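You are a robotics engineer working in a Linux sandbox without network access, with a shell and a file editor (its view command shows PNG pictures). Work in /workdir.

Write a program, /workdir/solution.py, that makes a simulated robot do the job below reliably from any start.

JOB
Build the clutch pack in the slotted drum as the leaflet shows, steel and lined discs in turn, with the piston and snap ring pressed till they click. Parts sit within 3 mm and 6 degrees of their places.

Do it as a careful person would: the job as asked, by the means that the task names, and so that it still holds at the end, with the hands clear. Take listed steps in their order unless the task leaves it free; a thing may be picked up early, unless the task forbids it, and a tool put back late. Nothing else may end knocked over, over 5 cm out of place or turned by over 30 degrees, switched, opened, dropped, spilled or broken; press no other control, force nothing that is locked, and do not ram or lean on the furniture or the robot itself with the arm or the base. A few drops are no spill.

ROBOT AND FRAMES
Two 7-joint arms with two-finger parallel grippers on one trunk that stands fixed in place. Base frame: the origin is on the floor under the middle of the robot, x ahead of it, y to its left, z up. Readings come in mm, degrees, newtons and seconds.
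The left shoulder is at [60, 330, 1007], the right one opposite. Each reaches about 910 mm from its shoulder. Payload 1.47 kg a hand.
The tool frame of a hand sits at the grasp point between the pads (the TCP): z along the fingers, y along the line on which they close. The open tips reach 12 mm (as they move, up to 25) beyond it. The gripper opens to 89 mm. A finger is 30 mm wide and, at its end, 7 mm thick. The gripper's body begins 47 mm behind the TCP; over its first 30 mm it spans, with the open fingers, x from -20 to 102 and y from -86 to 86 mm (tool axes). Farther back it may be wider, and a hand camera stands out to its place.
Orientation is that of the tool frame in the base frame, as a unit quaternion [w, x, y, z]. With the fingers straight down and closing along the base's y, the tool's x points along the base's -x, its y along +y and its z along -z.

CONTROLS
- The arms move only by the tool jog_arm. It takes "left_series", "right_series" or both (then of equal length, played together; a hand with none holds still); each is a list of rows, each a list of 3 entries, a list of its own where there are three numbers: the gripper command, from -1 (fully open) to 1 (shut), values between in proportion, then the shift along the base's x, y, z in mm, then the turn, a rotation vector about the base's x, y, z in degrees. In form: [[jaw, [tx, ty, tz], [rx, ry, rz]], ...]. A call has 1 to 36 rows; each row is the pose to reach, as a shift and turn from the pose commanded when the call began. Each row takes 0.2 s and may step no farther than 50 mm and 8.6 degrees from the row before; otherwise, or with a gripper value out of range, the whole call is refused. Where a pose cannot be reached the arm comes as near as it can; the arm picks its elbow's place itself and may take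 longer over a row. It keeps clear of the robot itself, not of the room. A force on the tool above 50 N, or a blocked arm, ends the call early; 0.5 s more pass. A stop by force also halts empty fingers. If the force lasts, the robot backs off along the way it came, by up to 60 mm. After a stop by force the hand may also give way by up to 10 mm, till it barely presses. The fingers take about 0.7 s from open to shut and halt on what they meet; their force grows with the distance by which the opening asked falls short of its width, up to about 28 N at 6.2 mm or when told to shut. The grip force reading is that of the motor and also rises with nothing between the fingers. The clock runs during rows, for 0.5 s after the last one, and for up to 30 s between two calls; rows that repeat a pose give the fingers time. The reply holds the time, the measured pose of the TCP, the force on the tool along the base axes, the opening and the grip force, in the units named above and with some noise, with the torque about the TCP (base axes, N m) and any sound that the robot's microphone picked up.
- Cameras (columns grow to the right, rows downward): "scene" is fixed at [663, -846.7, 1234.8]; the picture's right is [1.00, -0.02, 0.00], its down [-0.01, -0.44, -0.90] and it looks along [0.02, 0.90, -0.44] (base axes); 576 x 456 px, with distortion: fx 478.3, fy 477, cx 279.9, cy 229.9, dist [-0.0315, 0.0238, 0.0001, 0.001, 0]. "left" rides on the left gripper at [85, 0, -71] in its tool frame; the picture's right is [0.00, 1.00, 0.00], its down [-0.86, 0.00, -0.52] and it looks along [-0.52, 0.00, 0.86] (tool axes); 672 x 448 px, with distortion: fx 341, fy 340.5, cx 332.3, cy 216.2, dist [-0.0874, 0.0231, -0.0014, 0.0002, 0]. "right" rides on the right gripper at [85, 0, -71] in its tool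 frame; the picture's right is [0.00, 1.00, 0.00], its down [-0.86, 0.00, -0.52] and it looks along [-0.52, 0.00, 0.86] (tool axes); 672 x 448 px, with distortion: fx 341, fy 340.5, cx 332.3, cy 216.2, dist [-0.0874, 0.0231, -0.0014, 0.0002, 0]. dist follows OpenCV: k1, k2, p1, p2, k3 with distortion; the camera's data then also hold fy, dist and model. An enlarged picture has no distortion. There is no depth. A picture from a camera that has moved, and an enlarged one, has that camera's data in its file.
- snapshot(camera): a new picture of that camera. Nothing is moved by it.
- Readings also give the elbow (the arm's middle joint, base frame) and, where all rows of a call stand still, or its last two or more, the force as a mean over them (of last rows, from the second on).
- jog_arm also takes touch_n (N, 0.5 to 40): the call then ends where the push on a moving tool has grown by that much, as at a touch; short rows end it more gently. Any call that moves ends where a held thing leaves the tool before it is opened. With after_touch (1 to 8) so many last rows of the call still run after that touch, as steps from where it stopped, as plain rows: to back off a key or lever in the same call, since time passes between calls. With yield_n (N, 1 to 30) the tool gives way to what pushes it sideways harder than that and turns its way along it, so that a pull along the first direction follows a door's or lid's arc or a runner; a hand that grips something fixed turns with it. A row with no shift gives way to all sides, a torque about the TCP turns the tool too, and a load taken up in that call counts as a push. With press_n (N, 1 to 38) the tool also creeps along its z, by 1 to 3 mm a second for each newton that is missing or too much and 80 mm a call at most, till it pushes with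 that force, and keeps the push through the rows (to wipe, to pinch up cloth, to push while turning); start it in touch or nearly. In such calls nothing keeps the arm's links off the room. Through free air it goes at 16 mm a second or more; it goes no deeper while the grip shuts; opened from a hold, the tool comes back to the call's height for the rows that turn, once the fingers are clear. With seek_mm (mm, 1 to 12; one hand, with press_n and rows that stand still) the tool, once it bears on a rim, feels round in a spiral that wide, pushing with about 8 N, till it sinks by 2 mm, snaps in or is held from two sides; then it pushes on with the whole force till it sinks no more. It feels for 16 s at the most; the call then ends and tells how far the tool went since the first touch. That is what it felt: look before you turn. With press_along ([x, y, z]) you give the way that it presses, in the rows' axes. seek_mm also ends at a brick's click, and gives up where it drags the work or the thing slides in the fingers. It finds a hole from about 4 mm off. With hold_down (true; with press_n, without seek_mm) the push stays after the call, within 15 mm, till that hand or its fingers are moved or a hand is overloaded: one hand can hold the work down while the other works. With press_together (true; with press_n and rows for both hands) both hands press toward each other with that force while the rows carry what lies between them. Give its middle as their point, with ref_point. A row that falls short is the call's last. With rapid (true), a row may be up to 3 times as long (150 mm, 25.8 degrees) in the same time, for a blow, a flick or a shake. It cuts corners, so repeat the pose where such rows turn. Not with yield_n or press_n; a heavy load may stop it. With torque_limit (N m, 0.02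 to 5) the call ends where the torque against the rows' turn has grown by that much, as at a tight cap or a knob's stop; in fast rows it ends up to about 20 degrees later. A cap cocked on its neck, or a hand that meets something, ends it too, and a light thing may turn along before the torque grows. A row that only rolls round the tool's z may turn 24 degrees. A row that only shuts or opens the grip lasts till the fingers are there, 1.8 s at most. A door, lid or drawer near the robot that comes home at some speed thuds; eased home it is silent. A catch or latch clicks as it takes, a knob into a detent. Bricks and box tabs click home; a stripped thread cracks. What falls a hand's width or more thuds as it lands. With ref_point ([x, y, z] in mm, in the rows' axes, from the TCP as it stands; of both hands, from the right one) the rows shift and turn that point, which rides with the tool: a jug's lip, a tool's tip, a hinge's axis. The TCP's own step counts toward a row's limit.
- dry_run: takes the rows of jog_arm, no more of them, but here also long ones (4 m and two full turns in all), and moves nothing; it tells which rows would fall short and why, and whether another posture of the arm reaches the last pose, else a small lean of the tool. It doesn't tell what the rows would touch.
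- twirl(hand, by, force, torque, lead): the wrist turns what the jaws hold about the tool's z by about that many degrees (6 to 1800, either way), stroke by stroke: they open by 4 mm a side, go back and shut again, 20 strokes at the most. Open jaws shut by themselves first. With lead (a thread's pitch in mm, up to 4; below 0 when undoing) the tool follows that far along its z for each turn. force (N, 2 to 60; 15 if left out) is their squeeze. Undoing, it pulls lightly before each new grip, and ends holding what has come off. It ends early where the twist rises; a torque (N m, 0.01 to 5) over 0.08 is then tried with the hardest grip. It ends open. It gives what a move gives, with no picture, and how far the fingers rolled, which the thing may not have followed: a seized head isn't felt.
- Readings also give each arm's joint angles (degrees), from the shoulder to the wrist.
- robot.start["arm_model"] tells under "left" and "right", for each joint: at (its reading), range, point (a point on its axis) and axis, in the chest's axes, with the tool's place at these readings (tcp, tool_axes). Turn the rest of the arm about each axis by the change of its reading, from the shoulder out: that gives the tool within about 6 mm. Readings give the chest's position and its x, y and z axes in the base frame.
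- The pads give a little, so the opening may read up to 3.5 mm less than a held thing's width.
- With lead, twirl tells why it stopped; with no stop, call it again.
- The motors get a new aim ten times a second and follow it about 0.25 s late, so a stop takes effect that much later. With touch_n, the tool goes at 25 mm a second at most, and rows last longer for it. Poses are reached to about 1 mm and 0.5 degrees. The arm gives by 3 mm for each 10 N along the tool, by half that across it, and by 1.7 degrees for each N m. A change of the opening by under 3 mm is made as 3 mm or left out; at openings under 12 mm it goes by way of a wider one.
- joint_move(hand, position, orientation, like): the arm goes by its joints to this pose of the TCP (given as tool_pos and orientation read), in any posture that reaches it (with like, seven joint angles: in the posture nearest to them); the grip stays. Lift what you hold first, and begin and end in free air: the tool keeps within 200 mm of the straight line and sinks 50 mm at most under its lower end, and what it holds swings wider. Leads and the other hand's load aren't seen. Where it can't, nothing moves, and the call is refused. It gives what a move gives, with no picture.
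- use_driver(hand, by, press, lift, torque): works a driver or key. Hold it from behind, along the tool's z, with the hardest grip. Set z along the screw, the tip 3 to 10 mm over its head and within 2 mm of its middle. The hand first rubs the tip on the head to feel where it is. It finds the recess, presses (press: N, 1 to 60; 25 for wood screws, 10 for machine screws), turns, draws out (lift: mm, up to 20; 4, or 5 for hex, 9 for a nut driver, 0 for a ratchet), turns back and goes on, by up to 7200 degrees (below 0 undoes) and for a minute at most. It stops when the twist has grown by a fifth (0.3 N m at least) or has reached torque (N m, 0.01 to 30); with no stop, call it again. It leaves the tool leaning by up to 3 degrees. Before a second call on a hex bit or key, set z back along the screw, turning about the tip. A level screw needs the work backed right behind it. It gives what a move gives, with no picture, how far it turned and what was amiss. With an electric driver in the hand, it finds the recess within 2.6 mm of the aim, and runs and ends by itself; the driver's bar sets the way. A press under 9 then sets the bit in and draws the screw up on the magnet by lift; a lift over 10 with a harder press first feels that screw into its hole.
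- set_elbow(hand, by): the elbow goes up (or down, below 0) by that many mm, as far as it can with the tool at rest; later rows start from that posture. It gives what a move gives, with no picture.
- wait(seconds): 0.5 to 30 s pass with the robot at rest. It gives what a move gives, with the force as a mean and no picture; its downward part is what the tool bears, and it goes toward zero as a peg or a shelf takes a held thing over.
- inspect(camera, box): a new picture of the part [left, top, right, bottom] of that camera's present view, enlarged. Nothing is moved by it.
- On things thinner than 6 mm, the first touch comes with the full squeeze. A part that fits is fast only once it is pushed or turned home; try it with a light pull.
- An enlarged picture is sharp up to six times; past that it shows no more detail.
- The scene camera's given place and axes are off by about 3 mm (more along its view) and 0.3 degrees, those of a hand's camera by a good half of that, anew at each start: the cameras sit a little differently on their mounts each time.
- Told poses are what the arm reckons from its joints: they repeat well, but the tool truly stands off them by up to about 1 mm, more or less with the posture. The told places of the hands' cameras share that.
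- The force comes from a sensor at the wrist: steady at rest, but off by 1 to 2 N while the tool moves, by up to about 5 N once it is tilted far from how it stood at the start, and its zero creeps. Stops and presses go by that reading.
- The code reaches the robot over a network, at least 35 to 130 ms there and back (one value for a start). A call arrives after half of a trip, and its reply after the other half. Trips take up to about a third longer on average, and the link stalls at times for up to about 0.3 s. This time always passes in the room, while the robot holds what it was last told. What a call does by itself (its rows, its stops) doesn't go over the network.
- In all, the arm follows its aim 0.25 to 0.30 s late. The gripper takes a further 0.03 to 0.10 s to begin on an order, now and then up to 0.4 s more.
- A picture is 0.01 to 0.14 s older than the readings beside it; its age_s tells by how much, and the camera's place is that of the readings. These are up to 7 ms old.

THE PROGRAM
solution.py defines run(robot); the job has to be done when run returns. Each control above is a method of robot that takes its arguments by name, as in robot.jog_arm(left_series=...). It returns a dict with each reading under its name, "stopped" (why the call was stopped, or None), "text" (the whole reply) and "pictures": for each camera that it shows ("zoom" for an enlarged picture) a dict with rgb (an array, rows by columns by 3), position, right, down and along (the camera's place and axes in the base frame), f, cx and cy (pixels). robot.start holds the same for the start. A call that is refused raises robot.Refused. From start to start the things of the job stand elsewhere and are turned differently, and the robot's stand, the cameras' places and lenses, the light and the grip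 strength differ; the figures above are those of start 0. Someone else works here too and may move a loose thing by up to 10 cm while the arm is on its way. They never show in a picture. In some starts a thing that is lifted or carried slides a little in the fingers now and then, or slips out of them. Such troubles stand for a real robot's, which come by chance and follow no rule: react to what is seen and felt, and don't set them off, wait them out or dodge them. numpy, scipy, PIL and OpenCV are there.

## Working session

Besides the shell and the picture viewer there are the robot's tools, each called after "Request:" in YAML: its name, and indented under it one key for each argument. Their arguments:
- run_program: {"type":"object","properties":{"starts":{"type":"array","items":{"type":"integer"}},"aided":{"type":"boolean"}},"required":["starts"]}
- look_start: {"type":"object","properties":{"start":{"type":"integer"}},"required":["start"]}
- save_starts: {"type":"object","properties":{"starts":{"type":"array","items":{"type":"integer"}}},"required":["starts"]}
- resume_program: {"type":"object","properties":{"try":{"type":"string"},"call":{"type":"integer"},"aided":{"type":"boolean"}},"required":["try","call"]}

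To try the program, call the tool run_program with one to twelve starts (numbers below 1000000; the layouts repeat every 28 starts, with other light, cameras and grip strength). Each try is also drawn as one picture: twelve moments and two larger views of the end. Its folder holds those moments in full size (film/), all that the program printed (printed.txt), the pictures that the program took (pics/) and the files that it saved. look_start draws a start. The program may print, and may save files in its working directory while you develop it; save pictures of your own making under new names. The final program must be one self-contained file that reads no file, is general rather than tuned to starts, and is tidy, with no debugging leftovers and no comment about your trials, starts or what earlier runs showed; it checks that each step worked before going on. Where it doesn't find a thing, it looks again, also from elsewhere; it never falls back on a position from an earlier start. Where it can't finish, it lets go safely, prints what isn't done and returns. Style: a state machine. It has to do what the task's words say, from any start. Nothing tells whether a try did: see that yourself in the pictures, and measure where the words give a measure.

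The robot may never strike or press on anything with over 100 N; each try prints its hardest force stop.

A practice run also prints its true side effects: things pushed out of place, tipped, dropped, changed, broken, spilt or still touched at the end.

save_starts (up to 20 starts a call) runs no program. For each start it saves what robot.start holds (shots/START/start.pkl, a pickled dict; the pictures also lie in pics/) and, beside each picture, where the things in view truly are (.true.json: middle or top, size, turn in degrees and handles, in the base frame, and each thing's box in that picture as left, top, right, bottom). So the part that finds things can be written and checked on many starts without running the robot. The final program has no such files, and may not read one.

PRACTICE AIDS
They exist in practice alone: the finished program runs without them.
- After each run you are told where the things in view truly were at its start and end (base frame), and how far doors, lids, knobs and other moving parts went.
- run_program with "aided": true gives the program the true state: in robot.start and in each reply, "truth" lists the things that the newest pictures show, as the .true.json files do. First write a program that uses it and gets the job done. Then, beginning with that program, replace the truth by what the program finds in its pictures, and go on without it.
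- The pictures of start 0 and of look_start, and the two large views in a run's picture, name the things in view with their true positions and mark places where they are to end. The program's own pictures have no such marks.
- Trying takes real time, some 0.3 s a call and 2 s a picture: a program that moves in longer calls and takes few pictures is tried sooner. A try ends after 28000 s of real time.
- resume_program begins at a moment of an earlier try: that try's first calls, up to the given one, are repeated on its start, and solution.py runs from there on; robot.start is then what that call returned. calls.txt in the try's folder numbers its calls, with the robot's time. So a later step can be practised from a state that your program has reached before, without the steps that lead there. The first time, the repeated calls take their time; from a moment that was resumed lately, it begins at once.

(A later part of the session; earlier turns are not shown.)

```bash
cd /workdir && sed -n 1130,1643p solution.py
```

```text
            pauses = pauses + 1 if strain > 0.85 else 0
            if not self.play([self.aim.shifted([*give, -down])]):
                break
        return self.pose.c[2] < goal[2] + 0.8

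    def picture(self, box):
        rows, columns = self.lens["rgb"].shape[:2]
        box = np.clip(np.round(box), 0, [columns, rows] * 2).astype(int).tolist()
        return self.robot.inspect(camera=self.side, box=box)["pictures"]["zoom"]

    def look(self, point, radius, opening=None):
        """An enlarged view of what lies within a radius of a point."""
        p = (self.pose @ self.mount).local(point)
        rays = p[:2] / p[2] + np.array([[-1], [1]]) * radius / p[2]
        rays = rays * (1 + self.lens["dist"][0] * np.minimum(rays ** 2, 1))
        box = (self.lens["f"] * rays + [self.lens["cx"], self.lens["cy"]]).ravel()
        return View(self.picture(box), self.pose, opening or self.width, self.offset, self.cast)

    def calibrate(self):
        """Finds where the camera sits from the open fingers in its picture."""
        picture = self.picture([140, 220, 530, 448])
        offset, quality = camera_offset(View(picture, self.pose, self.width), self.width)
        if quality > 0.85:
            self.offset = offset
        return quality > 0.85

    def pose_to_see(self, point, distance, lean=22):
        """A pose in reach from which the camera looks down on a point."""
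        direction = heading(point - SHOULDERS[self.side])
        for lean in range(lean, 60, 3):
            axes = tool_axes(direction, lean)
            pose = Pose(point - axes @ (CAMERA_PLACE + distance * CLEAR_SIGHT), axes)
            if stretch(self.side, pose.c, pose.R) < FULL_STRETCH - 10:
                break
        return pose


def press_till_click(levels):
    """Pushes down step by step, always with the hand that bears least, but not past its level.

    Tells whether there was a click.
    """
    unloaded = {hand: hand.force for hand in levels}
    for _ in range(50 * len(levels)):
        pushes = {hand: hand.force - unloaded[hand] for hand in levels}
        hand = min(levels, key=lambda h: pushes[h][2] - 0.3 * (h.pose.c[2] - levels[h]))
        push = pushes[hand]
        if sum(pushes.values())[2] > CLICK_FORCE or hand.pose.c[2] < levels[hand]:
            break
        hand.opening = hand.width       # or the jaws would shut against the load that splays them
        hand.play([hand.aim.shifted([*(0.25 * push[:2]), -0.8 if push[2] < 2 else -1.5])])
        if hand.clicked or hand.stopped:
            return hand.clicked
        for other in levels:
            other.read(hand.reply)
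    return False


# ---------------------------------------------------------------------------------------------
# The job, as a state machine: each state is a method that gives the next one. A part goes
# through choose, examine, approach, take, carry, lower, let_go, check, (press) and step_done;
# a state whose check fails leads back to survey or choose, or on to put_back, nudge or recover.
# ---------------------------------------------------------------------------------------------
MOST_TRIES = 14         # for one step of the leaflet
MOST_SEARCHES = 5
GOOD_FIT, FAIR_FIT = 0.45, 0.35
NEARLY_HOME = 2.6       # a piston or hub that stands less high than this slides in by itself


class Job:
    def __init__(self, robot):
        self.robot = robot
        self.hands = {side: Hand(robot, side) for side in SHOULDERS}
        self.hand = None            # the one at work; the other is parked
        self.station = None
        self.loose = []             # the parts that aren't in yet, as last seen
        self.thing = None           # the part at hand
        self.seat = None            # where it is to go, in the drum or on a tray
        self.grasp = None
        self.held = None            # its pose in the tool's frame, while it is in the fingers
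        self.release = None         # the tool's pose for letting it go
        self.tries = self.searches = 0
        self.moved = Counter()      # kinds that were set aside in this step

    def run(self):
        state = self.prepare
        while state is not None:
            try:
                state = state()
            except self.robot.Refused as refusal:
                print(f"The robot refused: {refusal}")
                state = {self.give_up: self.finish, self.finish: None}.get(state, self.give_up)

    # -- Helpers ------------------------------------------------------------------------------
    @property
    def due(self):
        return LEAFLET_ORDER[len(self.station.stack)]

    @property
    def others(self):
        return [thing for thing in self.loose if thing is not self.thing]

    @property
    def screens(self):
        """What may hide some of the part at hand."""
        return [self.station.drum, *[thing for thing in self.others if lies_on(thing, self.thing)
                                     or thing.kind in (PISTON, HUB)]]

    def lifted(self, pose):
        """The pose, raised till the hand and what it holds clear everything on the bench."""
        rim = self.station.frame.c[2] if self.station else BENCH_HEIGHT + DRUM.rest
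        lowest = pose.world(hand_points(round(self.hand.opening)))[:, 2].min()
        if self.held is not None:
            lowest = min(lowest, Thing(self.thing.kind, pose @ self.held).lowest())
        return pose.raised(max(rim + HOVER - lowest, 0))

    def travel(self, goal):
        aim, pace = self.hand.aim, 45 if self.held is None else 28
        if turn_size(aim, goal) < 5 and apart(aim.c, goal.c) < 5:
            return self.hand.move(goal, pace=pace)
        return self.hand.move(self.lifted(aim), self.lifted(goal), goal, pace=pace)

    def use(self, side):
        if self.hand is not None and (self.hand.side != side or self.hand.twisted):
            self.park()
        self.hand = self.hands[side]
        if self.station is not None:
            self.station.drum.pose = Pose(self.hand.drum_place, self.station.drum.pose.R)

    def park(self):
        self.travel(self.hand.home)
        if self.hand.twisted:
            self.hand.swing_to(self.hand.home)
        self.hand = None

    def look_from_above(self, point, radius):
        self.hand.opening = FULL_OPEN
        self.travel(self.hand.pose_to_see(point, 200))
        return self.hand.look(point, radius)

    def look_aslant(self, point, radius):
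        """A second view, after the one from above, which tells height and tilt."""
        inwards = np.sign(point[1] - SHOULDERS[self.hand.side][1])
        self.hand.move(self.hand.aim @ Pose([-15, 100 * inwards, -7]))
        return self.hand.look(point, radius)

    def measure_drum(self, drum, views):
        """Sets up the station from each hand's close views of the drum. Tells whether it did."""
        for side in self.hands:
            self.use(side)
            close = [self.look_from_above(drum.pose.c, 66)]
            self.travel(self.hand.pose_to_see(drum.pose.c, 140, lean=10))
            close.append(self.hand.look(drum.pose.c, 62))
            drum = locate(DRUM, drum.pose, close)
            if drum.score < GOOD_FIT:
                return False
            drum.pose = drum.pose.spun(-60 * round((drum.pose.yaw + 90) / 60))  # x to the right
            self.hand.drum_place = drum.pose.c
            self.park()
        middle = np.mean([hand.drum_place for hand in self.hands.values()], 0)
        self.station = Station(Pose(middle, drum.pose.R), views)
        return True

    def find_in_hand(self, expected):
        """Sets held to the part's pose in the tool's frame, or to None. Gives the view."""
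        hand, kind = self.hand, self.thing.kind
        expected = hand.pose @ expected
        view = hand.look(expected.c - 10 * UP, 62, self.grasp.meeting + 2)
        thing = refine(kind, expected, [view])
        for tilt in (0, -8, 8):
            start = Pose(expected.c, turn(tilt * hand.pose.R[:, 1]) @ expected.R)
            other = refine(kind, fit(kind, start, [view], COARSE), [view])
            thing = other if other.score > thing.score + 0.03 else thing
        thing = reorient(thing, [view])
        there = thing.score > GOOD_FIT and np.linalg.norm(thing.pose.c - expected.c) < 12
        self.held = hand.pose.inverse() @ thing.pose if there else None
        return view

    def find_in_drum(self):
        """The due part as it lies in the drum or on it, or None."""
        hand, kind, station = self.hand, self.due, self.station
        seat = station.seat()
        hand.set_opening(FULL_OPEN)
        views = [hand.look(seat.c, 58), self.look_from_above(seat.c, 60)]
        hand.drum_place = station.follow_drum(views, Thing(kind, seat))
        seat = station.seat()
        screens = [station.drum, *[thing for thing in station.contents() if thing.kind is HUB]]
        thing = refine(kind, fit(kind, seat, views, COARSE[1:], screens), views, screens)
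        thing = reorient(thing, views, screens)
        if convincing(thing, views, screens, 0.6) and station.seats(thing):
            return thing

        views = [hand.look(seat.c, kind.radius + 40), self.look_aslant(seat.c, kind.radius + 40)]
        starts = [seat.raised(rise) for rise in (0, 15, 30)]
        for z in (seat.c[2] + 5, station.frame.c[2] + kind.height):
            starts += filter(station.holds, likely_places(views, kind, z, 2))
        things = [refine(kind, thing.pose, views, screens)]
        things += [locate(kind, start, views, screens) for start in starts]
        return max((thing for thing in things if convincing(thing, views, screens, FAIR_FIT)),
                   key=lambda thing: thing.score, default=None)

    def mesh(self, unloaded):
        """Rocks the hub, with a light push, till its splines have passed the discs' teeth.

        If it turns in the fingers meanwhile it takes the drum along, so it is turned back.
        """
        hand, goal, stalls = self.hand, self.release.c, 0
        while hand.pose.c[2] > goal[2] + NEARLY_HOME and stalls < 10:
            height = hand.pose.c[2]
            hand.rock(self.held.c, min(5.5 + 1.5 * stalls, 10))
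            hand.sink(goal, 2.5, 5.0, unloaded)
            stalls = 0 if hand.pose.c[2] < height - 1 else stalls + 1
        expected = hand.pose @ self.held
        views = [hand.look(expected.c, 50)]
        hub = reorient(refine(HUB, expected, views), views)
        turned = wrap(hub.pose.yaw - self.seat.yaw, HUB.period)
        if hub.score > GOOD_FIT and abs(turned) > 2.5:
            hand.rock(self.held.c, 4, -turned)

    # -- States -------------------------------------------------------------------------------
    def prepare(self):
        for hand in self.hands.values():
            hand.swing_to(hand.home)
            hand.set_opening(FULL_OPEN)
            for shift in (50, -50, -100):
                if hand.calibrate():
                    break
                hand.move(hand.home.shifted([shift, 0, 30]))
        return self.survey

    def survey(self):
        """Looks over the bench with both hands; a repeated search looks from other places."""
        views, shift, axes = [], (0, 40, -40)[self.searches % 3], tool_axes(0, 30)
        for side in sorted(self.hands, key=lambda side: self.hands[side] is not self.hand):
            self.use(side)
            hand, pictures, poses = self.hand, [], []
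            hand.opening = FULL_OPEN
            for y in np.sign(SHOULDERS[side][1]) * (np.array([70, 240, 410, 580]) + shift / 2):
                self.travel(Pose([650 + shift, y, 1180] - axes @ CAMERA_PLACE, axes))
                pictures.append(hand.picture([110, 0, 562, 330]))
                poses.append(hand.pose)
            hand.cast = colour_cast(pictures)
            views += [View(picture, pose, hand.width, hand.offset, hand.cast)
                      for picture, pose in zip(pictures, poses)]
            self.park()
        self.searches += 1
        if self.station is None:
            drums = find_things(views, {DRUM: 1}, BENCH_HEIGHT)
            if not drums or not self.measure_drum(drums[0], views):
                return self.survey if self.searches < MOST_SEARCHES else self.give_up
        station = self.station
        wanted = Counter(LEAFLET_ORDER[len(station.stack):])
        found = find_things(views, wanted, station.frame.c[2] + BENCH_TOP, [station.drum],
                            self.due if self.searches > 1 else None)
        self.loose = [thing for thing in found if not station.holds(thing.pose)]
        for thing in self.loose:
            station.settle(thing)
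        return self.choose

    def choose(self):
        """Picks the next part of the leaflet, or else a thing that is in its way."""
        station = self.station
        if len(station.stack) == len(LEAFLET_ORDER):
            return self.finish
        self.tries += 1
        if self.tries > MOST_TRIES:
            return self.give_up
        wanted = sorted((thing for thing in self.loose if thing.kind is self.due),
                        key=lambda thing: apart(thing.pose.c, station.frame.c))
        if wanted and station.holds(wanted[0].pose):
            self.thing = wanted[0]
            self.seat, self.grasp = plan_move(station, self.thing, self.others, detour=False)
            lies_low = self.thing.pose.c[2] < station.seat().c[2] + 8
            if self.grasp is None or lies_low and self.tries % 3 == 2:
                return self.nudge
            return self.examine

        free = [thing for thing in self.loose
                if not any(lies_on(other, thing) for other in self.loose if other is not thing)]
        for thing in (thing for thing in wanted if thing in free):
            self.thing = thing
            self.seat, self.grasp = plan_move(station, thing, self.others,
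                                              detour=not self.moved[thing.kind])
            if self.grasp:
                return self.examine
        if not wanted and not self.searches:
            return self.survey
        for thing in sorted(free, key=lambda thing: -thing.pose.c[2]):
            near = any(apart(thing.pose.c, other.pose.c) < 90 for other in wanted)
            may_hide = not wanted and thing.kind in (PISTON, HUB)
            if (near or may_hide) and self.moved[thing.kind] < 1 + near:
                self.thing = thing
                self.seat, self.grasp = plan_aside(station, thing, self.others)
                if self.grasp:
                    return self.examine
        self.thing = None
        if not wanted and self.searches == 3:
            return self.recover
        return self.survey if self.searches < MOST_SEARCHES else self.give_up

    def examine(self):
        """Finds the part again, from above and from the side, and settles on a grasp."""
        self.use(self.grasp.side)
        station, thing, radius = self.station, self.thing, self.thing.kind.radius + 22
        views = [self.look_from_above(thing.pose.c, radius), self.look_aslant(thing.pose.c, radius)]
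        seen = locate(thing.kind, thing.pose, views, self.screens)
        if not convincing(seen, views, self.screens, 0.42):
            return self.recover if station.holds(thing.pose) else self.survey
        shifted = np.linalg.norm(seen.pose.c - thing.pose.c) > 4
        thing.pose, thing.score = seen.pose, seen.score
        if not station.holds(thing.pose):
            station.settle(thing)
        if shifted and not station.holds(self.seat):        # a detour may not be needed now
            return self.choose
        bearable = max(AWKWARD, self.grasp.cost + 2)
        self.grasp = plan_grasp(station, thing, self.seat, self.others, [self.hand.side])
        return self.approach if self.grasp and self.grasp.cost < bearable else self.choose

    def approach(self):
        """Measures the part once more, with the fingers just over it."""
        hand, thing, kind = self.hand, self.thing, self.thing.kind
        hand.opening = self.grasp.coming
        self.travel(thing.pose.shifted(32 * thing.pose.R[:, 2]) @ self.grasp.tool)
        views = [hand.look(thing.pose.c, kind.radius + 10)]
        pose = fit(kind, thing.pose, views, COARSE[1:], self.screens, "xy")
        seen = refine(kind, pose, views, self.screens, "xyzw")
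        if seen.score < FAIR_FIT or np.linalg.norm(seen.pose.c - thing.pose.c) > 5:
            return self.choose
        ray = unit(seen.pose.c - views[0].eye)      # one view tells the way to it, not how far
        thing.pose = seen.pose.shifted(ray * ((thing.pose.c - seen.pose.c) @ ray))
        return self.take

    def take(self):
        """Grips the part, lifts it a little and sees whether it has come along."""
        hand, thing, grasp = self.hand, self.thing, self.grasp
        at, out = thing.pose @ grasp.tool, thing.pose.R[:, 2]
        hand.opening = grasp.coming
        hand.move(at.shifted(18 * out))
        hand.feel(at.shifted(min(grasp.depth() - 3.5, 0) * out))
        short = (hand.pose.c - at.c) @ out
        if hand.stopped and short > 0:
            hand.move(hand.aim.shifted(0.8 * out))
        if short < 2:
            hand.set_opening(grasp.holding)
            gripped = hand.pose.inverse() @ thing.pose
            if hand.move(hand.aim.shifted(10 * out), hand.aim.raised(28), pace=10):
                self.find_in_hand(gripped)
            if self.held is not None and (grasp.tool @ self.held).tilt < 9:
                return self.carry
            hand.feel(at.shifted(out))
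            hand.set_opening(grasp.coming)
            self.held = None
        hand.move(hand.aim.shifted(25 * out))
        self.station.spurned.append(at)
        return self.choose

    def carry(self):
        """Brings the part over its seat and sees how it lies in the fingers there."""
        hand, kind, station = self.hand, self.thing.kind, self.station
        self.release = None
        for looks in range(4):
            if station.holds(self.seat):
                self.seat = station.seat()
            _, self.release = plan_release(station, kind, self.grasp, self.held, self.seat,
                                           self.others, self.release)
            if self.release is None:
                return self.put_back
            over = self.lifted(self.release)
            if looks and turn_size(hand.aim, over) < 8:
                return self.lower
            self.travel(over)
            view = self.find_in_hand(self.held)
            if self.held is None:
                return self.recover
            if station.holds(self.seat):
                hand.drum_place = station.follow_drum([view], Thing(kind, hand.pose @ self.held))
        return self.put_back

    def lower(self):
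        """Feels the part down to its seat, and lifts it out again if it sticks on the way."""
        hand, kind, release = self.hand, self.thing.kind, self.release
        hand.move(self.lifted(release), pace=10)
        if not self.station.holds(self.seat):
            hand.feel(release)
            return self.let_go
        entry = max(self.station.drum.pose.c[2] + 1 - Thing(kind, release @ self.held).lowest(), 0)
        hand.feel(release.raised(entry))
        unloaded, most = hand.force, 5.0 if kind is HUB else 2.5
        if hand.sink(release.raised(max(entry - 8, 0)).c, 0.8, most, unloaded):
            hand.sink(release.c, 2.0, most, unloaded)
        if kind is HUB:
            self.mesh(unloaded)
        may_fall = NEARLY_HOME if kind in (PISTON, HUB) else max(entry - 3.5, 2)
        if hand.pose.c[2] - release.c[2] <= may_fall:
            return self.let_go
        self.tries += 1
        hand.move(self.lifted(hand.aim), pace=10)
        return self.carry if self.tries % 4 else self.put_back

    def let_go(self):
        hand = self.hand
        hand.set_opening(self.grasp.leaving)
        self.held = None
        hand.move(self.lifted(hand.aim), pace=12)
        if self.station.holds(self.seat):
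            return self.check
        self.thing.pose, self.searches = self.seat, 0
        self.moved[self.thing.kind] += 1
        return self.choose

    def check(self):
        """Sees whether the due part lies on its seat."""
        thing = self.find_in_drum()
        self.loose = self.others
        if thing is None:
            return self.survey
        if not self.station.seats(thing):
            self.loose.append(thing)
            return self.choose
        return self.press if thing.kind in (PISTON, SNAP) else self.step_done

    def press(self):
        """Presses the piston or the snap ring till it clicks."""
        station, levels = self.station, {}
        poses = (plan_touch(station, Thing(PISTON, station.seat())) if self.due is PISTON
                 else plan_ring_press(station))
        if self.hand.side not in poses:
            self.park()
        for side in sorted(poses, key=lambda side: self.hands[side] is not self.hand):
            self.hand = hand = self.hands[side]
            at = poses[side].shifted(hand.drum_place - station.drum.pose.c)
            hand.opening = 2 * PISTON.tread[0] if self.due is PISTON else 0
            self.travel(self.lifted(at))
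            hand.feel(at.raised(4))
            levels[hand] = at.c[2] - 4.5
        clicked = press_till_click(levels)
        for hand in levels:
            hand.move(hand.pose.raised(3), pace=4)
        for hand in levels:
            self.hand = hand
            self.park()
        if clicked:
            return self.step_done
        self.tries += 1
        return self.recover if self.tries <= MOST_TRIES else self.give_up

    def step_done(self):
        station = self.station
        print(f"Step {len(station.stack) + 1}: the {self.due.name} is in.")
        station.stack.append(Thing(self.due, station.drum.pose.inverse() @ station.seat()))
        station.spurned, self.moved = [], Counter()
        self.tries = self.searches = 0
        return self.choose

    def nudge(self):
        """Slides a part that lies amiss in the drum onto its seat, under two finger tips."""
        station, thing, kind = self.station, self.thing, self.thing.kind
        off = station.seat().inverse() @ thing.pose
        angle = np.clip(-wrap(off.yaw, kind.period), -15, 15) if kind.keyed else 0
        slide = Pose([*station.seat().c[:2], thing.pose.c[2]], spin(angle)) @ Pose(-thing.pose.c)
        for side, at in plan_touch(station, Thing(kind, thing.pose.level())).items():
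            self.use(side)
            hand = self.hand
            hand.opening = 2 * kind.tread[0]
            self.travel(self.lifted(at))
            hand.feel(at.raised(-2), touch=3)
            slid = (slide @ hand.aim).raised(-2)
            hand.move(slid, slid.raised(-min(off.c[2], 3)), pace=1, touch_n=6)
            hand.move(self.lifted(hand.aim), pace=12)
        return self.recover

    def put_back(self):
        """Sets down a part that can't go in as it is held, to take it anew."""
        station, thing = self.station, self.thing
        station.spurned.append(thing.pose @ self.grasp.tool)
        self.seat, self.release = thing.pose, thing.pose @ self.grasp.tool
        places = sorted(station.free_places(thing.kind, self.others),
                        key=lambda place: apart(place.c, thing.pose.c))
        for place in places if station.holds(thing.pose) else [*places, thing.pose]:
            _, release = plan_release(station, thing.kind, self.grasp, self.held, place,
                                      self.others)
            if release is not None:
                self.seat, self.release = place, release
                break
        self.travel(self.lifted(self.release))
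        self.hand.feel(self.release)
        return self.let_go

    def recover(self):
        """Goes to see whether a part that has got away lies in the drum."""
        self.seat = self.station.seat()
        nearer = min(SHOULDERS, key=lambda side: apart(SHOULDERS[side], self.seat.c))
        self.use(self.hand.side if self.hand else nearer)
        self.travel(self.hand.pose_to_see(self.seat.c, 160))
        return self.check

    def give_up(self):
        """Sets down what is held, straight below the hand."""
        if self.held is not None:
            self.hand.feel(self.hand.aim.raised(-100))
            self.hand.set_opening(self.grasp.leaving)
            self.held = None
        return self.finish

    def finish(self):
        missing = LEAFLET_ORDER[len(self.station.stack) if self.station else 0:]
        print(f"Not done: {', '.join(kind.name for kind in missing)}." if missing
              else "The clutch pack is built.")
        if self.hand is not None:
            self.park()


def run(robot):
    Job(robot).run()
```

Request:
run_program:
  starts: [14,15,16,17,18,19,20,21,22,23,24,25]

```text
start 14: the program ran to its end; ended at 927 s after 697 calls; force stops 0; side effects: none; picture: runs/051_start14/film.png
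truly, at the start (base frame, mm): return spring pack middle [590.0, -12.0, 766.0], turned -90.0 degrees; needle thrust race middle [588.0, -93.0, 764.0], turned -89.0 degrees; lugged steel disc middle [620.0, 100.0, 763.0], turned -57.0 degrees; lined disc middle [620.0, -200.0, 763.0], turned -87.0 degrees; lugged steel disc middle [755.0, 100.0, 763.0], turned -65.0 degrees; lined disc middle [729.0, -207.0, 763.0], turned -91.0 degrees; lugged steel disc middle [608.0, 237.0, 763.0], turned -58.0 degrees; lined disc middle [624.0, -328.0, 763.0], turned -84.0 degrees; lugged steel disc middle [755.0, 229.0, 763.0], turned -62.0 degrees; lined disc middle [734.0, -345.0, 760.0], turned -88.0 degrees; thick backing disc middle [641.0, 369.0, 764.0], turned -88.0 degrees; splined hub middle [591.0, -439.0, 781.0], turned -74.0 degrees; apply piston middle [761.0, 264.0, 773.0], turned 114.0 degrees; snap ring middle [620.0, -460.0, 763.0], turned -90.0 degrees
truly, at the end (base frame, mm): return spring pack middle [746.0, -51.0, 789.0], turned -84.0 degrees; needle thrust race middle [745.0, -50.0, 796.0], turned -150.0 degrees; lugged steel disc middle [745.0, -50.0, 803.0], turned -90.0 degrees; lined disc middle [745.0, -50.0, 805.0], turned -91.0 degrees; lugged steel disc middle [745.0, -51.0, 798.0], turned -91.0 degrees; lined disc middle [745.0, -50.0, 801.0], turned -30.0 degrees; lugged steel disc middle [745.0, -50.0, 808.0], turned -91.0 degrees; lined disc middle [745.0, -50.0, 815.0], turned -61.0 degrees; lugged steel disc middle [745.0, -50.0, 813.0], turned -91.0 degrees; lined disc middle [745.0, -50.0, 810.0], turned -1.0 degrees; thick backing disc middle [745.0, -50.0, 818.0], turned -151.0 degrees; splined hub middle [745.0, -51.0, 814.0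], turned -31.0 degrees; apply piston middle [745.0, -51.0, 788.0], turned 93.0 degrees; snap ring middle [745.0, -50.0, 822.0], turned -91.0 degrees
Step 1: the piston is in.
Step 2: the spring pack is in.
Step 3: the thrust race is in.
Step 4: the steel disc is in.
Step 5: the lined disc is in.
Step 6: the steel disc is in.
Step 7: the lined disc is in.
Step 8: the steel disc is in.
Step 9: the lined disc is in.
Step 10: the steel disc is in.
Step 11: the lined disc is in.
Step 12: the backing disc is in.
Step 13: the hub is in.
Step 14: the snap ring is in.
The clutch pack is built.

start 15: the program ran to its end; ended at 913 s after 677 calls; force stops 0; side effects: none; picture: runs/051_start15/film.png
truly, at the start (base frame, mm): return spring pack middle [584.0, 84.0, 766.0], turned -87.0 degrees; needle thrust race middle [592.0, 10.0, 764.0], turned -89.0 degrees; lugged steel disc middle [620.0, 200.0, 763.0], turned -57.0 degrees; lined disc middle [624.0, -92.0, 763.0], turned -84.0 degrees; lugged steel disc middle [755.0, 200.0, 763.0], turned -65.0 degrees; lined disc middle [751.0, -111.0, 763.0], turned -96.0 degrees; lugged steel disc middle [606.0, 325.0, 763.0], turned -61.0 degrees; lined disc middle [619.0, -226.0, 763.0], turned -87.0 degrees; lugged steel disc middle [757.0, 332.0, 763.0], turned -65.0 degrees; lined disc middle [756.0, -226.0, 763.0], turned -95.0 degrees; thick backing disc middle [605.0, 463.0, 764.0], turned -54.0 degrees; splined hub middle [804.0, -329.0, 770.0], turned 87.0 degrees; apply piston middle [717.0, 334.0, 773.0], turned 91.0 degrees; snap ring middle [670.0, -359.0, 760.0], turned -92.0 degrees
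truly, at the end (base frame, mm): return spring pack middle [745.0, 49.0, 789.0], turned -86.0 degrees; needle thrust race middle [745.0, 50.0, 796.0], turned -32.0 degrees; lugged steel disc middle [745.0, 50.0, 803.0], turned -89.0 degrees; lined disc middle [744.0, 50.0, 805.0], turned -90.0 degrees; lugged steel disc middle [745.0, 49.0, 798.0], turned -89.0 degrees; lined disc middle [744.0, 50.0, 801.0], turned -90.0 degrees; lugged steel disc middle [745.0, 50.0, 808.0], turned -88.0 degrees; lined disc middle [744.0, 50.0, 815.0], turned -90.0 degrees; lugged steel disc middle [745.0, 50.0, 813.0], turned -88.0 degrees; lined disc middle [744.0, 50.0, 810.0], turned -90.0 degrees; thick backing disc middle [745.0, 50.0, 818.0], turned -88.0 degrees; splined hub middle [744.0, 50.0, 814.0], turned 120.0 degrees; apply piston middle [745.0, 50.0, 788.0], turned 73.0 degrees; snap ring middle [745.0, 50.0, 822.0], turned -89.0 degrees
Step 1: the piston is in.
Step 2: the spring pack is in.
Step 3: the thrust race is in.
Step 4: the steel disc is in.
Step 5: the lined disc is in.
Step 6: the steel disc is in.
Step 7: the lined disc is in.
Step 8: the steel disc is in.
Step 9: the lined disc is in.
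Step 10: the steel disc is in.
Step 11: the lined disc is in.
Step 12: the backing disc is in.
Step 13: the hub is in.
Step 14: the snap ring is in.
The clutch pack is built.

start 16: the program ran to its end; ended at 990 s after 702 calls; force stops 0; side effects: none; picture: runs/051_start16/film.png
truly, at the start (base frame, mm): return spring pack middle [590.0, -112.0, 766.0], turned -90.0 degrees; needle thrust race middle [590.0, -189.0, 764.0], turned -89.0 degrees; lugged steel disc middle [620.0, 0.0, 763.0], turned -57.0 degrees; lined disc middle [614.0, -291.0, 763.0], turned -85.0 degrees; lugged steel disc middle [755.0, 0.0, 763.0], turned -65.0 degrees; lined disc middle [754.0, -306.0, 763.0], turned -87.0 degrees; lugged steel disc middle [620.0, 130.0, 763.0], turned -54.0 degrees; lined disc middle [620.0, -430.0, 763.0], turned -84.0 degrees; lugged steel disc middle [755.0, 130.0, 763.0], turned -62.0 degrees; lined disc middle [755.0, -430.0, 763.0], turned -92.0 degrees; thick backing disc middle [606.0, 262.0, 764.0], turned -65.0 degrees; splined hub middle [730.0, -458.0, 781.0], turned 47.0 degrees; apply piston middle [742.0, 151.0, 773.0], turned 29.0 degrees; snap ring middle [615.0, -575.0, 763.0], turned -88.0 degrees; slotted drum middle [745.0, -150.0, 791.0], turned -90.0 degrees
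truly, at the end (base frame, mm): return spring pack middle [744.0, -151.0, 789.0], turned -90.0 degrees; needle thrust race middle [746.0, -151.0, 796.0], turned -147.0 degrees; lugged steel disc middle [746.0, -150.0, 803.0], turned -90.0 degrees; lined disc middle [745.0, -150.0, 805.0], turned -60.0 degrees; lugged steel disc middle [746.0, -151.0, 798.0], turned -90.0 degrees; lined disc middle [746.0, -150.0, 801.0], turned -60.0 degrees; lugged steel disc middle [745.0, -150.0, 813.0], turned -90.0 degrees; lined disc middle [745.0, -151.0, 810.0], turned -61.0 degrees; lugged steel disc middle [745.0, -151.0, 808.0], turned -91.0 degrees; lined disc middle [745.0, -150.0, 815.0], turned -60.0 degrees; thick backing disc middle [745.0, -151.0, 818.0], turned -91.0 degrees; splined hub middle [745.0, -151.0, 814.0], turned 60.0 degrees; apply piston middle [745.0, -151.0, 788.0], turned 19.0 degrees; snap ring middle [745.0, -150.0, 822.0], turned -92.0 degrees; slotted drum middle [745.0, -151.0, 791.0], turned -90.0 degrees
Step 1: the piston is in.
Step 2: the spring pack is in.
Step 3: the thrust race is in.
Step 4: the steel disc is in.
Step 5: the lined disc is in.
Step 6: the steel disc is in.
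Step 7: the lined disc is in.
Step 8: the steel disc is in.
Step 9: the lined disc is in.
Step 10: the steel disc is in.
Step 11: the lined disc is in.
Step 12: the backing disc is in.
Step 13: the hub is in.
Step 14: the snap ring is in.
The clutch pack is built.

start 17: the program ran to its end; ended at 1021 s after 726 calls; force stops 0; side effects: none; picture: runs/051_start17/film.png
truly, at the start (base frame, mm): return spring pack middle [587.0, 23.0, 766.0], turned -82.0 degrees; needle thrust race middle [590.0, -42.0, 764.0], turned -90.0 degrees; lugged steel disc middle [620.0, 150.0, 763.0], turned -57.0 degrees; lined disc middle [642.0, -139.0, 763.0], turned -85.0 degrees; lugged steel disc middle [767.0, 134.0, 762.0], turned -72.0 degrees; lined disc middle [759.0, -159.0, 763.0], turned -92.0 degrees; lugged steel disc middle [620.0, 280.0, 763.0], turned -54.0 degrees; lined disc middle [620.0, -257.0, 763.0], turned -89.0 degrees; lugged steel disc middle [756.0, 283.0, 763.0], turned -64.0 degrees; lined disc middle [760.0, -285.0, 763.0], turned -92.0 degrees; thick backing disc middle [632.0, 417.0, 764.0], turned -60.0 degrees; splined hub middle [607.0, -413.0, 778.0], turned 91.0 degrees; apply piston middle [732.0, 272.0, 773.0], turned -168.0 degrees; snap ring middle [643.0, -391.0, 763.0], turned -95.0 degrees
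truly, at the end (base frame, mm): return spring pack middle [744.0, 0.0, 789.0], turned -83.0 degrees; needle thrust race middle [745.0, 0.0, 796.0], turned -32.0 degrees; lugged steel disc middle [744.0, 1.0, 803.0], turned -90.0 degrees; lined disc middle [745.0, 1.0, 805.0], turned -150.0 degrees; lugged steel disc middle [745.0, 0.0, 798.0], turned -90.0 degrees; lined disc middle [745.0, 0.0, 801.0], turned -90.0 degrees; lugged steel disc middle [745.0, 0.0, 808.0], turned -90.0 degrees; lined disc middle [745.0, 0.0, 815.0], turned -89.0 degrees; lugged steel disc middle [745.0, 0.0, 813.0], turned -89.0 degrees; lined disc middle [745.0, 0.0, 810.0], turned -89.0 degrees; thick backing disc middle [745.0, 0.0, 818.0], turned -89.0 degrees; splined hub middle [745.0, 0.0, 814.0], turned 120.0 degrees; apply piston middle [745.0, 0.0, 788.0], turned 172.0 degrees; snap ring middle [745.0, 1.0, 822.0], turned -91.0 degrees
Step 1: the piston is in.
Step 2: the spring pack is in.
Step 3: the thrust race is in.
Step 4: the steel disc is in.
Step 5: the lined disc is in.
Step 6: the steel disc is in.
Step 7: the lined disc is in.
Step 8: the steel disc is in.
Step 9: the lined disc is in.
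Step 10: the steel disc is in.
Step 11: the lined disc is in.
Step 12: the backing disc is in.
Step 13: the hub is in.
Step 14: the snap ring is in.
The clutch pack is built.

start 18: the program ran to its end; ended at 975 s after 695 calls; force stops 0; side effects: none; picture: runs/051_start18/film.png
truly, at the start (base frame, mm): return spring pack middle [590.0, -12.0, 766.0], turned -90.0 degrees; needle thrust race middle [590.0, -92.0, 764.0], turned -90.0 degrees; lugged steel disc middle [620.0, 100.0, 763.0], turned -57.0 degrees; lined disc middle [620.0, -200.0, 763.0], turned -87.0 degrees; lugged steel disc middle [757.0, 87.0, 763.0], turned -63.0 degrees; lined disc middle [740.0, -201.0, 763.0], turned -92.0 degrees; lugged steel disc middle [620.0, 230.0, 763.0], turned -54.0 degrees; lined disc middle [613.0, -341.0, 763.0], turned -85.0 degrees; lugged steel disc middle [756.0, 230.0, 763.0], turned -61.0 degrees; lined disc middle [743.0, -333.0, 763.0], turned -66.0 degrees; thick backing disc middle [621.0, 381.0, 764.0], turned -58.0 degrees; splined hub middle [806.0, -316.0, 775.0], turned -98.0 degrees; apply piston middle [722.0, 212.0, 773.0], turned -62.0 degrees; snap ring middle [623.0, -467.0, 763.0], turned -84.0 degrees; slotted drum middle [745.0, -50.0, 791.0], turned -90.0 degrees
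truly, at the end (base frame, mm): return spring pack middle [745.0, -50.0, 789.0], turned -96.0 degrees; needle thrust race middle [745.0, -50.0, 796.0], turned -149.0 degrees; lugged steel disc middle [744.0, -51.0, 803.0], turned -94.0 degrees; lined disc middle [744.0, -51.0, 805.0], turned -91.0 degrees; lugged steel disc middle [744.0, -50.0, 798.0], turned -94.0 degrees; lined disc middle [744.0, -51.0, 801.0], turned -151.0 degrees; lugged steel disc middle [744.0, -51.0, 808.0], turned -94.0 degrees; lined disc middle [744.0, -51.0, 810.0], turned -61.0 degrees; lugged steel disc middle [744.0, -51.0, 813.0], turned -94.0 degrees; lined disc middle [744.0, -51.0, 815.0], turned -61.0 degrees; thick backing disc middle [744.0, -51.0, 818.0], turned -94.0 degrees; splined hub middle [744.0, -50.0, 814.0], turned -91.0 degrees; apply piston middle [745.0, -50.0, 788.0], turned -87.0 degrees; snap ring middle [745.0, -50.0, 822.0], turned -94.0 degrees
Step 1: the piston is in.
Step 2: the spring pack is in.
Step 3: the thrust race is in.
Step 4: the steel disc is in.
Step 5: the lined disc is in.
Step 6: the steel disc is in.
Step 7: the lined disc is in.
Step 8: the steel disc is in.
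Step 9: the lined disc is in.
Step 10: the steel disc is in.
Step 11: the lined disc is in.
Step 12: the backing disc is in.
Step 13: the hub is in.
Step 14: the snap ring is in.
The clutch pack is built.

start 19: the program ran to its end; ended at 875 s after 666 calls; force stops 0; side effects: none; picture: runs/051_start19/film.png
truly, at the start (base frame, mm): return spring pack middle [590.0, -12.0, 766.0], turned -90.0 degrees; needle thrust race middle [590.0, -92.0, 764.0], turned -90.0 degrees; lugged steel disc middle [620.0, 100.0, 763.0], turned -57.0 degrees; lined disc middle [620.0, -200.0, 763.0], turned -87.0 degrees; lugged steel disc middle [754.0, 81.0, 763.0], turned -67.0 degrees; lined disc middle [751.0, -209.0, 763.0], turned -90.0 degrees; lugged steel disc middle [620.0, 230.0, 763.0], turned -54.0 degrees; lined disc middle [627.0, -314.0, 764.0], turned -90.0 degrees; lugged steel disc middle [755.0, 230.0, 763.0], turned -62.0 degrees; lined disc middle [761.0, -368.0, 762.0], turned -88.0 degrees; thick backing disc middle [607.0, 371.0, 764.0], turned -51.0 degrees; splined hub middle [561.0, -336.0, 774.0], turned 149.0 degrees; apply piston middle [747.0, 314.0, 772.0], turned -81.0 degrees; snap ring middle [615.0, -441.0, 762.0], turned -83.0 degrees; slotted drum middle [745.0, -50.0, 791.0], turned -90.0 degrees
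truly, at the end (base frame, mm): return spring pack middle [745.0, -50.0, 789.0], turned -93.0 degrees; needle thrust race middle [745.0, -50.0, 796.0], turned -149.0 degrees; lugged steel disc middle [744.0, -50.0, 803.0], turned -91.0 degrees; lined disc middle [745.0, -50.0, 805.0], turned -91.0 degrees; lugged steel disc middle [745.0, -50.0, 798.0], turned -91.0 degrees; lined disc middle [745.0, -50.0, 801.0], turned -91.0 degrees; lugged steel disc middle [745.0, -50.0, 813.0], turned -90.0 degrees; lined disc middle [745.0, -50.0, 815.0], turned -90.0 degrees; lugged steel disc middle [744.0, -50.0, 808.0], turned -90.0 degrees; lined disc middle [745.0, -50.0, 810.0], turned -60.0 degrees; thick backing disc middle [745.0, -50.0, 818.0], turned -90.0 degrees; splined hub middle [745.0, -50.0, 814.0], turned 180.0 degrees; apply piston middle [745.0, -50.0, 788.0], turned -111.0 degrees; snap ring middle [745.0, -50.0, 822.0], turned -91.0 degrees
Step 1: the piston is in.
Step 2: the spring pack is in.
Step 3: the thrust race is in.
Step 4: the steel disc is in.
Step 5: the lined disc is in.
Step 6: the steel disc is in.
Step 7: the lined disc is in.
Step 8: the steel disc is in.
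Step 9: the lined disc is in.
Step 10: the steel disc is in.
Step 11: the lined disc is in.
Step 12: the backing disc is in.
Step 13: the hub is in.
Step 14: the snap ring is in.
The clutch pack is built.

start 20: the program ran to its end; ended at 991 s after 737 calls; force stops 0; side effects: none; picture: runs/051_start20/film.png
truly, at the start (base frame, mm): return spring pack middle [590.0, 38.0, 766.0], turned -90.0 degrees; needle thrust race middle [590.0, -42.0, 764.0], turned -90.0 degrees; lugged steel disc middle [620.0, 150.0, 763.0], turned -57.0 degrees; lined disc middle [625.0, -164.0, 763.0], turned -86.0 degrees; lugged steel disc middle [755.0, 138.0, 763.0], turned -81.0 degrees; lined disc middle [751.0, -153.0, 763.0], turned -104.0 degrees; lugged steel disc middle [620.0, 280.0, 763.0], turned -54.0 degrees; lined disc middle [620.0, -280.0, 763.0], turned -84.0 degrees; lugged steel disc middle [755.0, 280.0, 763.0], turned -62.0 degrees; lined disc middle [755.0, -281.0, 763.0], turned -102.0 degrees; thick backing disc middle [639.0, 415.0, 764.0], turned -66.0 degrees; splined hub middle [603.0, -162.0, 781.0], turned 113.0 degrees; apply piston middle [639.0, 203.0, 773.0], turned -6.0 degrees; snap ring middle [621.0, -409.0, 763.0], turned -88.0 degrees; slotted drum middle [745.0, 0.0, 791.0], turned -90.0 degrees
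truly, at the end (base frame, mm): return spring pack middle [744.0, 0.0, 789.0], turned -89.0 degrees; needle thrust race middle [745.0, 0.0, 796.0], turned -32.0 degrees; lugged steel disc middle [744.0, 0.0, 813.0], turned -91.0 degrees; lined disc middle [744.0, 0.0, 815.0], turned -91.0 degrees; lugged steel disc middle [745.0, 0.0, 798.0], turned -90.0 degrees; lined disc middle [745.0, 0.0, 801.0], turned -90.0 degrees; lugged steel disc middle [745.0, 0.0, 808.0], turned -91.0 degrees; lined disc middle [745.0, 0.0, 810.0], turned -60.0 degrees; lugged steel disc middle [745.0, 0.0, 803.0], turned -90.0 degrees; lined disc middle [745.0, 0.0, 805.0], turned -90.0 degrees; thick backing disc middle [744.0, -1.0, 818.0], turned -90.0 degrees; splined hub middle [744.0, 0.0, 814.0], turned 120.0 degrees; apply piston middle [745.0, 0.0, 788.0], turned -16.0 degrees; snap ring middle [745.0, 0.0, 822.0], turned -90.0 degrees
Step 1: the piston is in.
Step 2: the spring pack is in.
Step 3: the thrust race is in.
Step 4: the steel disc is in.
Step 5: the lined disc is in.
Step 6: the steel disc is in.
Step 7: the lined disc is in.
Step 8: the steel disc is in.
Step 9: the lined disc is in.
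Step 10: the steel disc is in.
Step 11: the lined disc is in.
Step 12: the backing disc is in.
Step 13: the hub is in.
Step 14: the snap ring is in.
The clutch pack is built.

start 21: the program ran to its end; ended at 888 s after 652 calls; force stops 0; side effects: none; picture: runs/051_start21/film.png
truly, at the start (base frame, mm): return spring pack middle [590.0, -12.0, 766.0], turned -90.0 degrees; needle thrust race middle [590.0, -92.0, 764.0], turned -90.0 degrees; lugged steel disc middle [605.0, 100.0, 763.0], turned -63.0 degrees; lined disc middle [647.0, -194.0, 763.0], turned -93.0 degrees; lugged steel disc middle [771.0, 101.0, 763.0], turned -70.0 degrees; lined disc middle [760.0, -213.0, 763.0], turned -95.0 degrees; lugged steel disc middle [620.0, 230.0, 763.0], turned -54.0 degrees; lined disc middle [627.0, -332.0, 763.0], turned -85.0 degrees; lugged steel disc middle [757.0, 238.0, 763.0], turned -67.0 degrees; lined disc middle [758.0, -341.0, 763.0], turned -86.0 degrees; thick backing disc middle [602.0, 366.0, 764.0], turned -53.0 degrees; splined hub middle [609.0, -431.0, 780.0], turned -2.0 degrees; apply piston middle [743.0, 399.0, 771.0], turned -172.0 degrees; snap ring middle [639.0, -465.0, 765.0], turned -90.0 degrees; slotted drum middle [745.0, -50.0, 791.0], turned -90.0 degrees
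truly, at the end (base frame, mm): return spring pack middle [745.0, -50.0, 789.0], turned -89.0 degrees; lugged steel disc middle [745.0, -50.0, 803.0], turned -91.0 degrees; lined disc middle [744.0, -50.0, 805.0], turned -150.0 degrees; lugged steel disc middle [744.0, -50.0, 798.0], turned -90.0 degrees; lined disc middle [745.0, -50.0, 801.0], turned -90.0 degrees; lugged steel disc middle [745.0, -50.0, 813.0], turned -90.0 degrees; lined disc middle [745.0, -50.0, 815.0], turned -60.0 degrees; lugged steel disc middle [745.0, -50.0, 808.0], turned -90.0 degrees; lined disc middle [745.0, -50.0, 810.0], turned -60.0 degrees; thick backing disc middle [745.0, -50.0, 818.0], turned -149.0 degrees; splined hub middle [745.0, -50.0, 814.0], turned 31.0 degrees; apply piston middle [745.0, -50.0, 788.0], turned 149.0 degrees; snap ring middle [745.0, -50.0, 822.0], turned -91.0 degrees
Step 1: the piston is in.
Step 2: the spring pack is in.
Step 3: the thrust race is in.
Step 4: the steel disc is in.
Step 5: the lined disc is in.
Step 6: the steel disc is in.
Step 7: the lined disc is in.
Step 8: the steel disc is in.
Step 9: the lined disc is in.
Step 10: the steel disc is in.
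Step 11: the lined disc is in.
Step 12: the backing disc is in.
Step 13: the hub is in.
Step 14: the snap ring is in.
The clutch pack is built.

start 22: the program ran to its end; ended at 891 s after 639 calls; force stops 0; side effects: none; picture: runs/051_start22/film.png
truly, at the start (base frame, mm): return spring pack middle [590.0, -12.0, 766.0], turned -90.0 degrees; needle thrust race middle [590.0, -92.0, 764.0], turned -90.0 degrees; lugged steel disc middle [620.0, 100.0, 763.0], turned -57.0 degrees; lined disc middle [613.0, -203.0, 763.0], turned -85.0 degrees; lugged steel disc middle [755.0, 100.0, 763.0], turned -65.0 degrees; lined disc middle [727.0, -213.0, 763.0], turned -94.0 degrees; lugged steel disc middle [619.0, 230.0, 763.0], turned -54.0 degrees; lined disc middle [646.0, -337.0, 763.0], turned -91.0 degrees; lugged steel disc middle [755.0, 230.0, 763.0], turned -62.0 degrees; lined disc middle [753.0, -337.0, 763.0], turned -86.0 degrees; thick backing disc middle [603.0, 379.0, 762.0], turned -58.0 degrees; splined hub middle [842.0, -146.0, 766.0], turned -180.0 degrees; apply piston middle [680.0, 218.0, 773.0], turned -152.0 degrees; snap ring middle [628.0, -469.0, 763.0], turned -89.0 degrees; slotted drum middle [745.0, -50.0, 791.0], turned -90.0 degrees
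truly, at the end (base frame, mm): return spring pack middle [745.0, -51.0, 789.0], turned -91.0 degrees; needle thrust race middle [745.0, -50.0, 796.0], turned -150.0 degrees; lugged steel disc middle [745.0, -50.0, 803.0], turned -90.0 degrees; lined disc middle [745.0, -50.0, 805.0], turned -60.0 degrees; lugged steel disc middle [745.0, -50.0, 798.0], turned -90.0 degrees; lined disc middle [745.0, -50.0, 801.0], turned -150.0 degrees; lugged steel disc middle [745.0, -50.0, 813.0], turned -90.0 degrees; lined disc middle [745.0, -50.0, 815.0], turned -150.0 degrees; lugged steel disc middle [745.0, -50.0, 808.0], turned -90.0 degrees; lined disc middle [745.0, -50.0, 810.0], turned -60.0 degrees; thick backing disc middle [745.0, -50.0, 818.0], turned -90.0 degrees; splined hub middle [745.0, -50.0, 814.0], turned 180.0 degrees; apply piston middle [745.0, -50.0, 788.0], turned -161.0 degrees; snap ring middle [745.0, -50.0, 822.0], turned -91.0 degrees
Step 1: the piston is in.
Step 2: the spring pack is in.
Step 3: the thrust race is in.
Step 4: the steel disc is in.
Step 5: the lined disc is in.
Step 6: the steel disc is in.
Step 7: the lined disc is in.
Step 8: the steel disc is in.
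Step 9: the lined disc is in.
Step 10: the steel disc is in.
Step 11: the lined disc is in.
Step 12: the backing disc is in.
Step 13: the hub is in.
Step 14: the snap ring is in.
The clutch pack is built.

start 23: the program ran to its end; ended at 859 s after 653 calls; force stops 0; side effects: none; picture: runs/051_start23/film.png
truly, at the start (base frame, mm): return spring pack middle [590.0, -12.0, 766.0], turned -90.0 degrees; needle thrust race middle [588.0, -81.0, 764.0], turned -93.0 degrees; lugged steel disc middle [620.0, 100.0, 763.0], turned -57.0 degrees; lined disc middle [620.0, -200.0, 763.0], turned -87.0 degrees; lugged steel disc middle [755.0, 100.0, 763.0], turned -65.0 degrees; lined disc middle [750.0, -196.0, 763.0], turned -98.0 degrees; lugged steel disc middle [620.0, 230.0, 763.0], turned -54.0 degrees; lined disc middle [620.0, -329.0, 763.0], turned -85.0 degrees; lugged steel disc middle [755.0, 230.0, 763.0], turned -62.0 degrees; lined disc middle [753.0, -349.0, 763.0], turned -89.0 degrees; thick backing disc middle [602.0, 363.0, 764.0], turned -64.0 degrees; splined hub middle [591.0, -386.0, 777.0], turned 178.0 degrees; apply piston middle [772.0, 375.0, 771.0], turned -58.0 degrees; snap ring middle [620.0, -460.0, 763.0], turned -90.0 degrees; slotted drum middle [745.0, -50.0, 791.0], turned -90.0 degrees
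truly, at the end (base frame, mm): return spring pack middle [744.0, -50.0, 789.0], turned -92.0 degrees; needle thrust race middle [745.0, -50.0, 796.0], turned -147.0 degrees; lugged steel disc middle [745.0, -49.0, 803.0], turned -90.0 degrees; lined disc middle [745.0, -49.0, 805.0], turned -90.0 degrees; lugged steel disc middle [745.0, -50.0, 798.0], turned -90.0 degrees; lined disc middle [745.0, -49.0, 801.0], turned -90.0 degrees; lugged steel disc middle [744.0, -50.0, 813.0], turned -90.0 degrees; lined disc middle [745.0, -50.0, 815.0], turned -60.0 degrees; lugged steel disc middle [745.0, -50.0, 808.0], turned -90.0 degrees; lined disc middle [745.0, -49.0, 810.0], turned -60.0 degrees; thick backing disc middle [745.0, -50.0, 818.0], turned -90.0 degrees; splined hub middle [745.0, -50.0, 814.0], turned -150.0 degrees; apply piston middle [745.0, -50.0, 788.0], turned -87.0 degrees; snap ring middle [745.0, -49.0, 822.0], turned -90.0 degrees
Step 1: the piston is in.
Step 2: the spring pack is in.
Step 3: the thrust race is in.
Step 4: the steel disc is in.
Step 5: the lined disc is in.
Step 6: the steel disc is in.
Step 7: the lined disc is in.
Step 8: the steel disc is in.
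Step 9: the lined disc is in.
Step 10: the steel disc is in.
Step 11: the lined disc is in.
Step 12: the backing disc is in.
Step 13: the hub is in.
Step 14: the snap ring is in.
The clutch pack is built.

start 24: the program ran to its end; ended at 915 s after 661 calls; force stops 0; side effects: none; picture: runs/051_start24/film.png
truly, at the start (base frame, mm): return spring pack middle [590.0, -12.0, 766.0], turned -90.0 degrees; needle thrust race middle [590.0, -92.0, 764.0], turned -90.0 degrees; lugged steel disc middle [620.0, 100.0, 763.0], turned -57.0 degrees; lined disc middle [619.0, -194.0, 763.0], turned -82.0 degrees; lugged steel disc middle [755.0, 100.0, 763.0], turned -65.0 degrees; lined disc middle [733.0, -205.0, 763.0], turned -96.0 degrees; lugged steel disc middle [620.0, 230.0, 763.0], turned -54.0 degrees; lined disc middle [619.0, -312.0, 763.0], turned -86.0 degrees; lugged steel disc middle [769.0, 234.0, 763.0], turned -62.0 degrees; lined disc middle [756.0, -319.0, 765.0], turned -93.0 degrees; thick backing disc middle [603.0, 372.0, 764.0], turned -61.0 degrees; splined hub middle [710.0, -358.0, 777.0], turned 90.0 degrees; apply piston middle [607.0, 216.0, 773.0], turned -39.0 degrees; snap ring middle [620.0, -463.0, 763.0], turned -101.0 degrees; slotted drum middle [745.0, -50.0, 791.0], turned -90.0 degrees
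truly, at the end (base frame, mm): return spring pack middle [745.0, -50.0, 789.0], turned -88.0 degrees; needle thrust race middle [745.0, -49.0, 796.0], turned -148.0 degrees; lugged steel disc middle [745.0, -50.0, 803.0], turned -90.0 degrees; lined disc middle [745.0, -49.0, 805.0], turned -90.0 degrees; lugged steel disc middle [745.0, -49.0, 798.0], turned -90.0 degrees; lined disc middle [745.0, -49.0, 801.0], turned -120.0 degrees; lugged steel disc middle [745.0, -49.0, 813.0], turned -90.0 degrees; lined disc middle [745.0, -49.0, 810.0], turned -60.0 degrees; lugged steel disc middle [745.0, -50.0, 808.0], turned -90.0 degrees; lined disc middle [745.0, -49.0, 815.0], turned -89.0 degrees; thick backing disc middle [745.0, -49.0, 818.0], turned -89.0 degrees; splined hub middle [745.0, -49.0, 814.0], turned 121.0 degrees; apply piston middle [745.0, -50.0, 788.0], turned -59.0 degrees; snap ring middle [745.0, -49.0, 822.0], turned -91.0 degrees
Step 1: the piston is in.
Step 2: the spring pack is in.
Step 3: the thrust race is in.
Step 4: the steel disc is in.
Step 5: the lined disc is in.
Step 6: the steel disc is in.
Step 7: the lined disc is in.
Step 8: the steel disc is in.
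Step 9: the lined disc is in.
Step 10: the steel disc is in.
Step 11: the lined disc is in.
Step 12: the backing disc is in.
Step 13: the hub is in.
Step 14: the snap ring is in.
The clutch pack is built.

start 25: the program ran to its end; ended at 831 s after 636 calls; force stops 0; side effects: none; picture: runs/051_start25/film.png
truly, at the start (base frame, mm): return spring pack middle [590.0, -62.0, 766.0], turned -90.0 degrees; needle thrust race middle [590.0, -142.0, 764.0], turned -90.0 degrees; lugged steel disc middle [620.0, 50.0, 763.0], turned -57.0 degrees; lined disc middle [620.0, -250.0, 763.0], turned -87.0 degrees; lugged steel disc middle [755.0, 45.0, 763.0], turned -69.0 degrees; lined disc middle [750.0, -262.0, 763.0], turned -99.0 degrees; lugged steel disc middle [620.0, 180.0, 763.0], turned -54.0 degrees; lined disc middle [613.0, -360.0, 763.0], turned -85.0 degrees; lugged steel disc middle [755.0, 180.0, 763.0], turned -62.0 degrees; lined disc middle [758.0, -381.0, 763.0], turned -90.0 degrees; thick backing disc middle [607.0, 316.0, 764.0], turned -63.0 degrees; splined hub middle [630.0, -476.0, 781.0], turned -67.0 degrees; apply piston middle [712.0, 109.0, 772.0], turned 63.0 degrees; snap ring middle [620.0, -510.0, 763.0], turned -90.0 degrees
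truly, at the end (base frame, mm): return spring pack middle [745.0, -100.0, 789.0], turned -87.0 degrees; lugged steel disc middle [745.0, -101.0, 803.0], turned -90.0 degrees; lined disc middle [745.0, -101.0, 805.0], turned -90.0 degrees; lugged steel disc middle [745.0, -101.0, 798.0], turned -90.0 degrees; lined disc middle [745.0, -101.0, 801.0], turned -90.0 degrees; lugged steel disc middle [745.0, -100.0, 813.0], turned -91.0 degrees; lined disc middle [745.0, -101.0, 815.0], turned -60.0 degrees; lugged steel disc middle [745.0, -100.0, 808.0], turned -91.0 degrees; lined disc middle [745.0, -100.0, 810.0], turned -60.0 degrees; thick backing disc middle [745.0, -100.0, 818.0], turned -90.0 degrees; splined hub middle [745.0, -101.0, 814.0], turned -30.0 degrees; apply piston middle [745.0, -100.0, 788.0], turned 42.0 degrees; snap ring middle [745.0, -100.0, 822.0], turned -90.0 degrees; slotted drum middle [745.0, -100.0, 791.0], turned -90.0 degrees
Step 1: the piston is in.
Step 2: the spring pack is in.
Step 3: the thrust race is in.
Step 4: the steel disc is in.
Step 5: the lined disc is in.
Step 6: the steel disc is in.
Step 7: the lined disc is in.
Step 8: the steel disc is in.
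Step 9: the lined disc is in.
Step 10: the steel disc is in.
Step 11: the lined disc is in.
Step 12: the backing disc is in.
Step 13: the hub is in.
Step 14: the snap ring is in.
The clutch pack is built.
```

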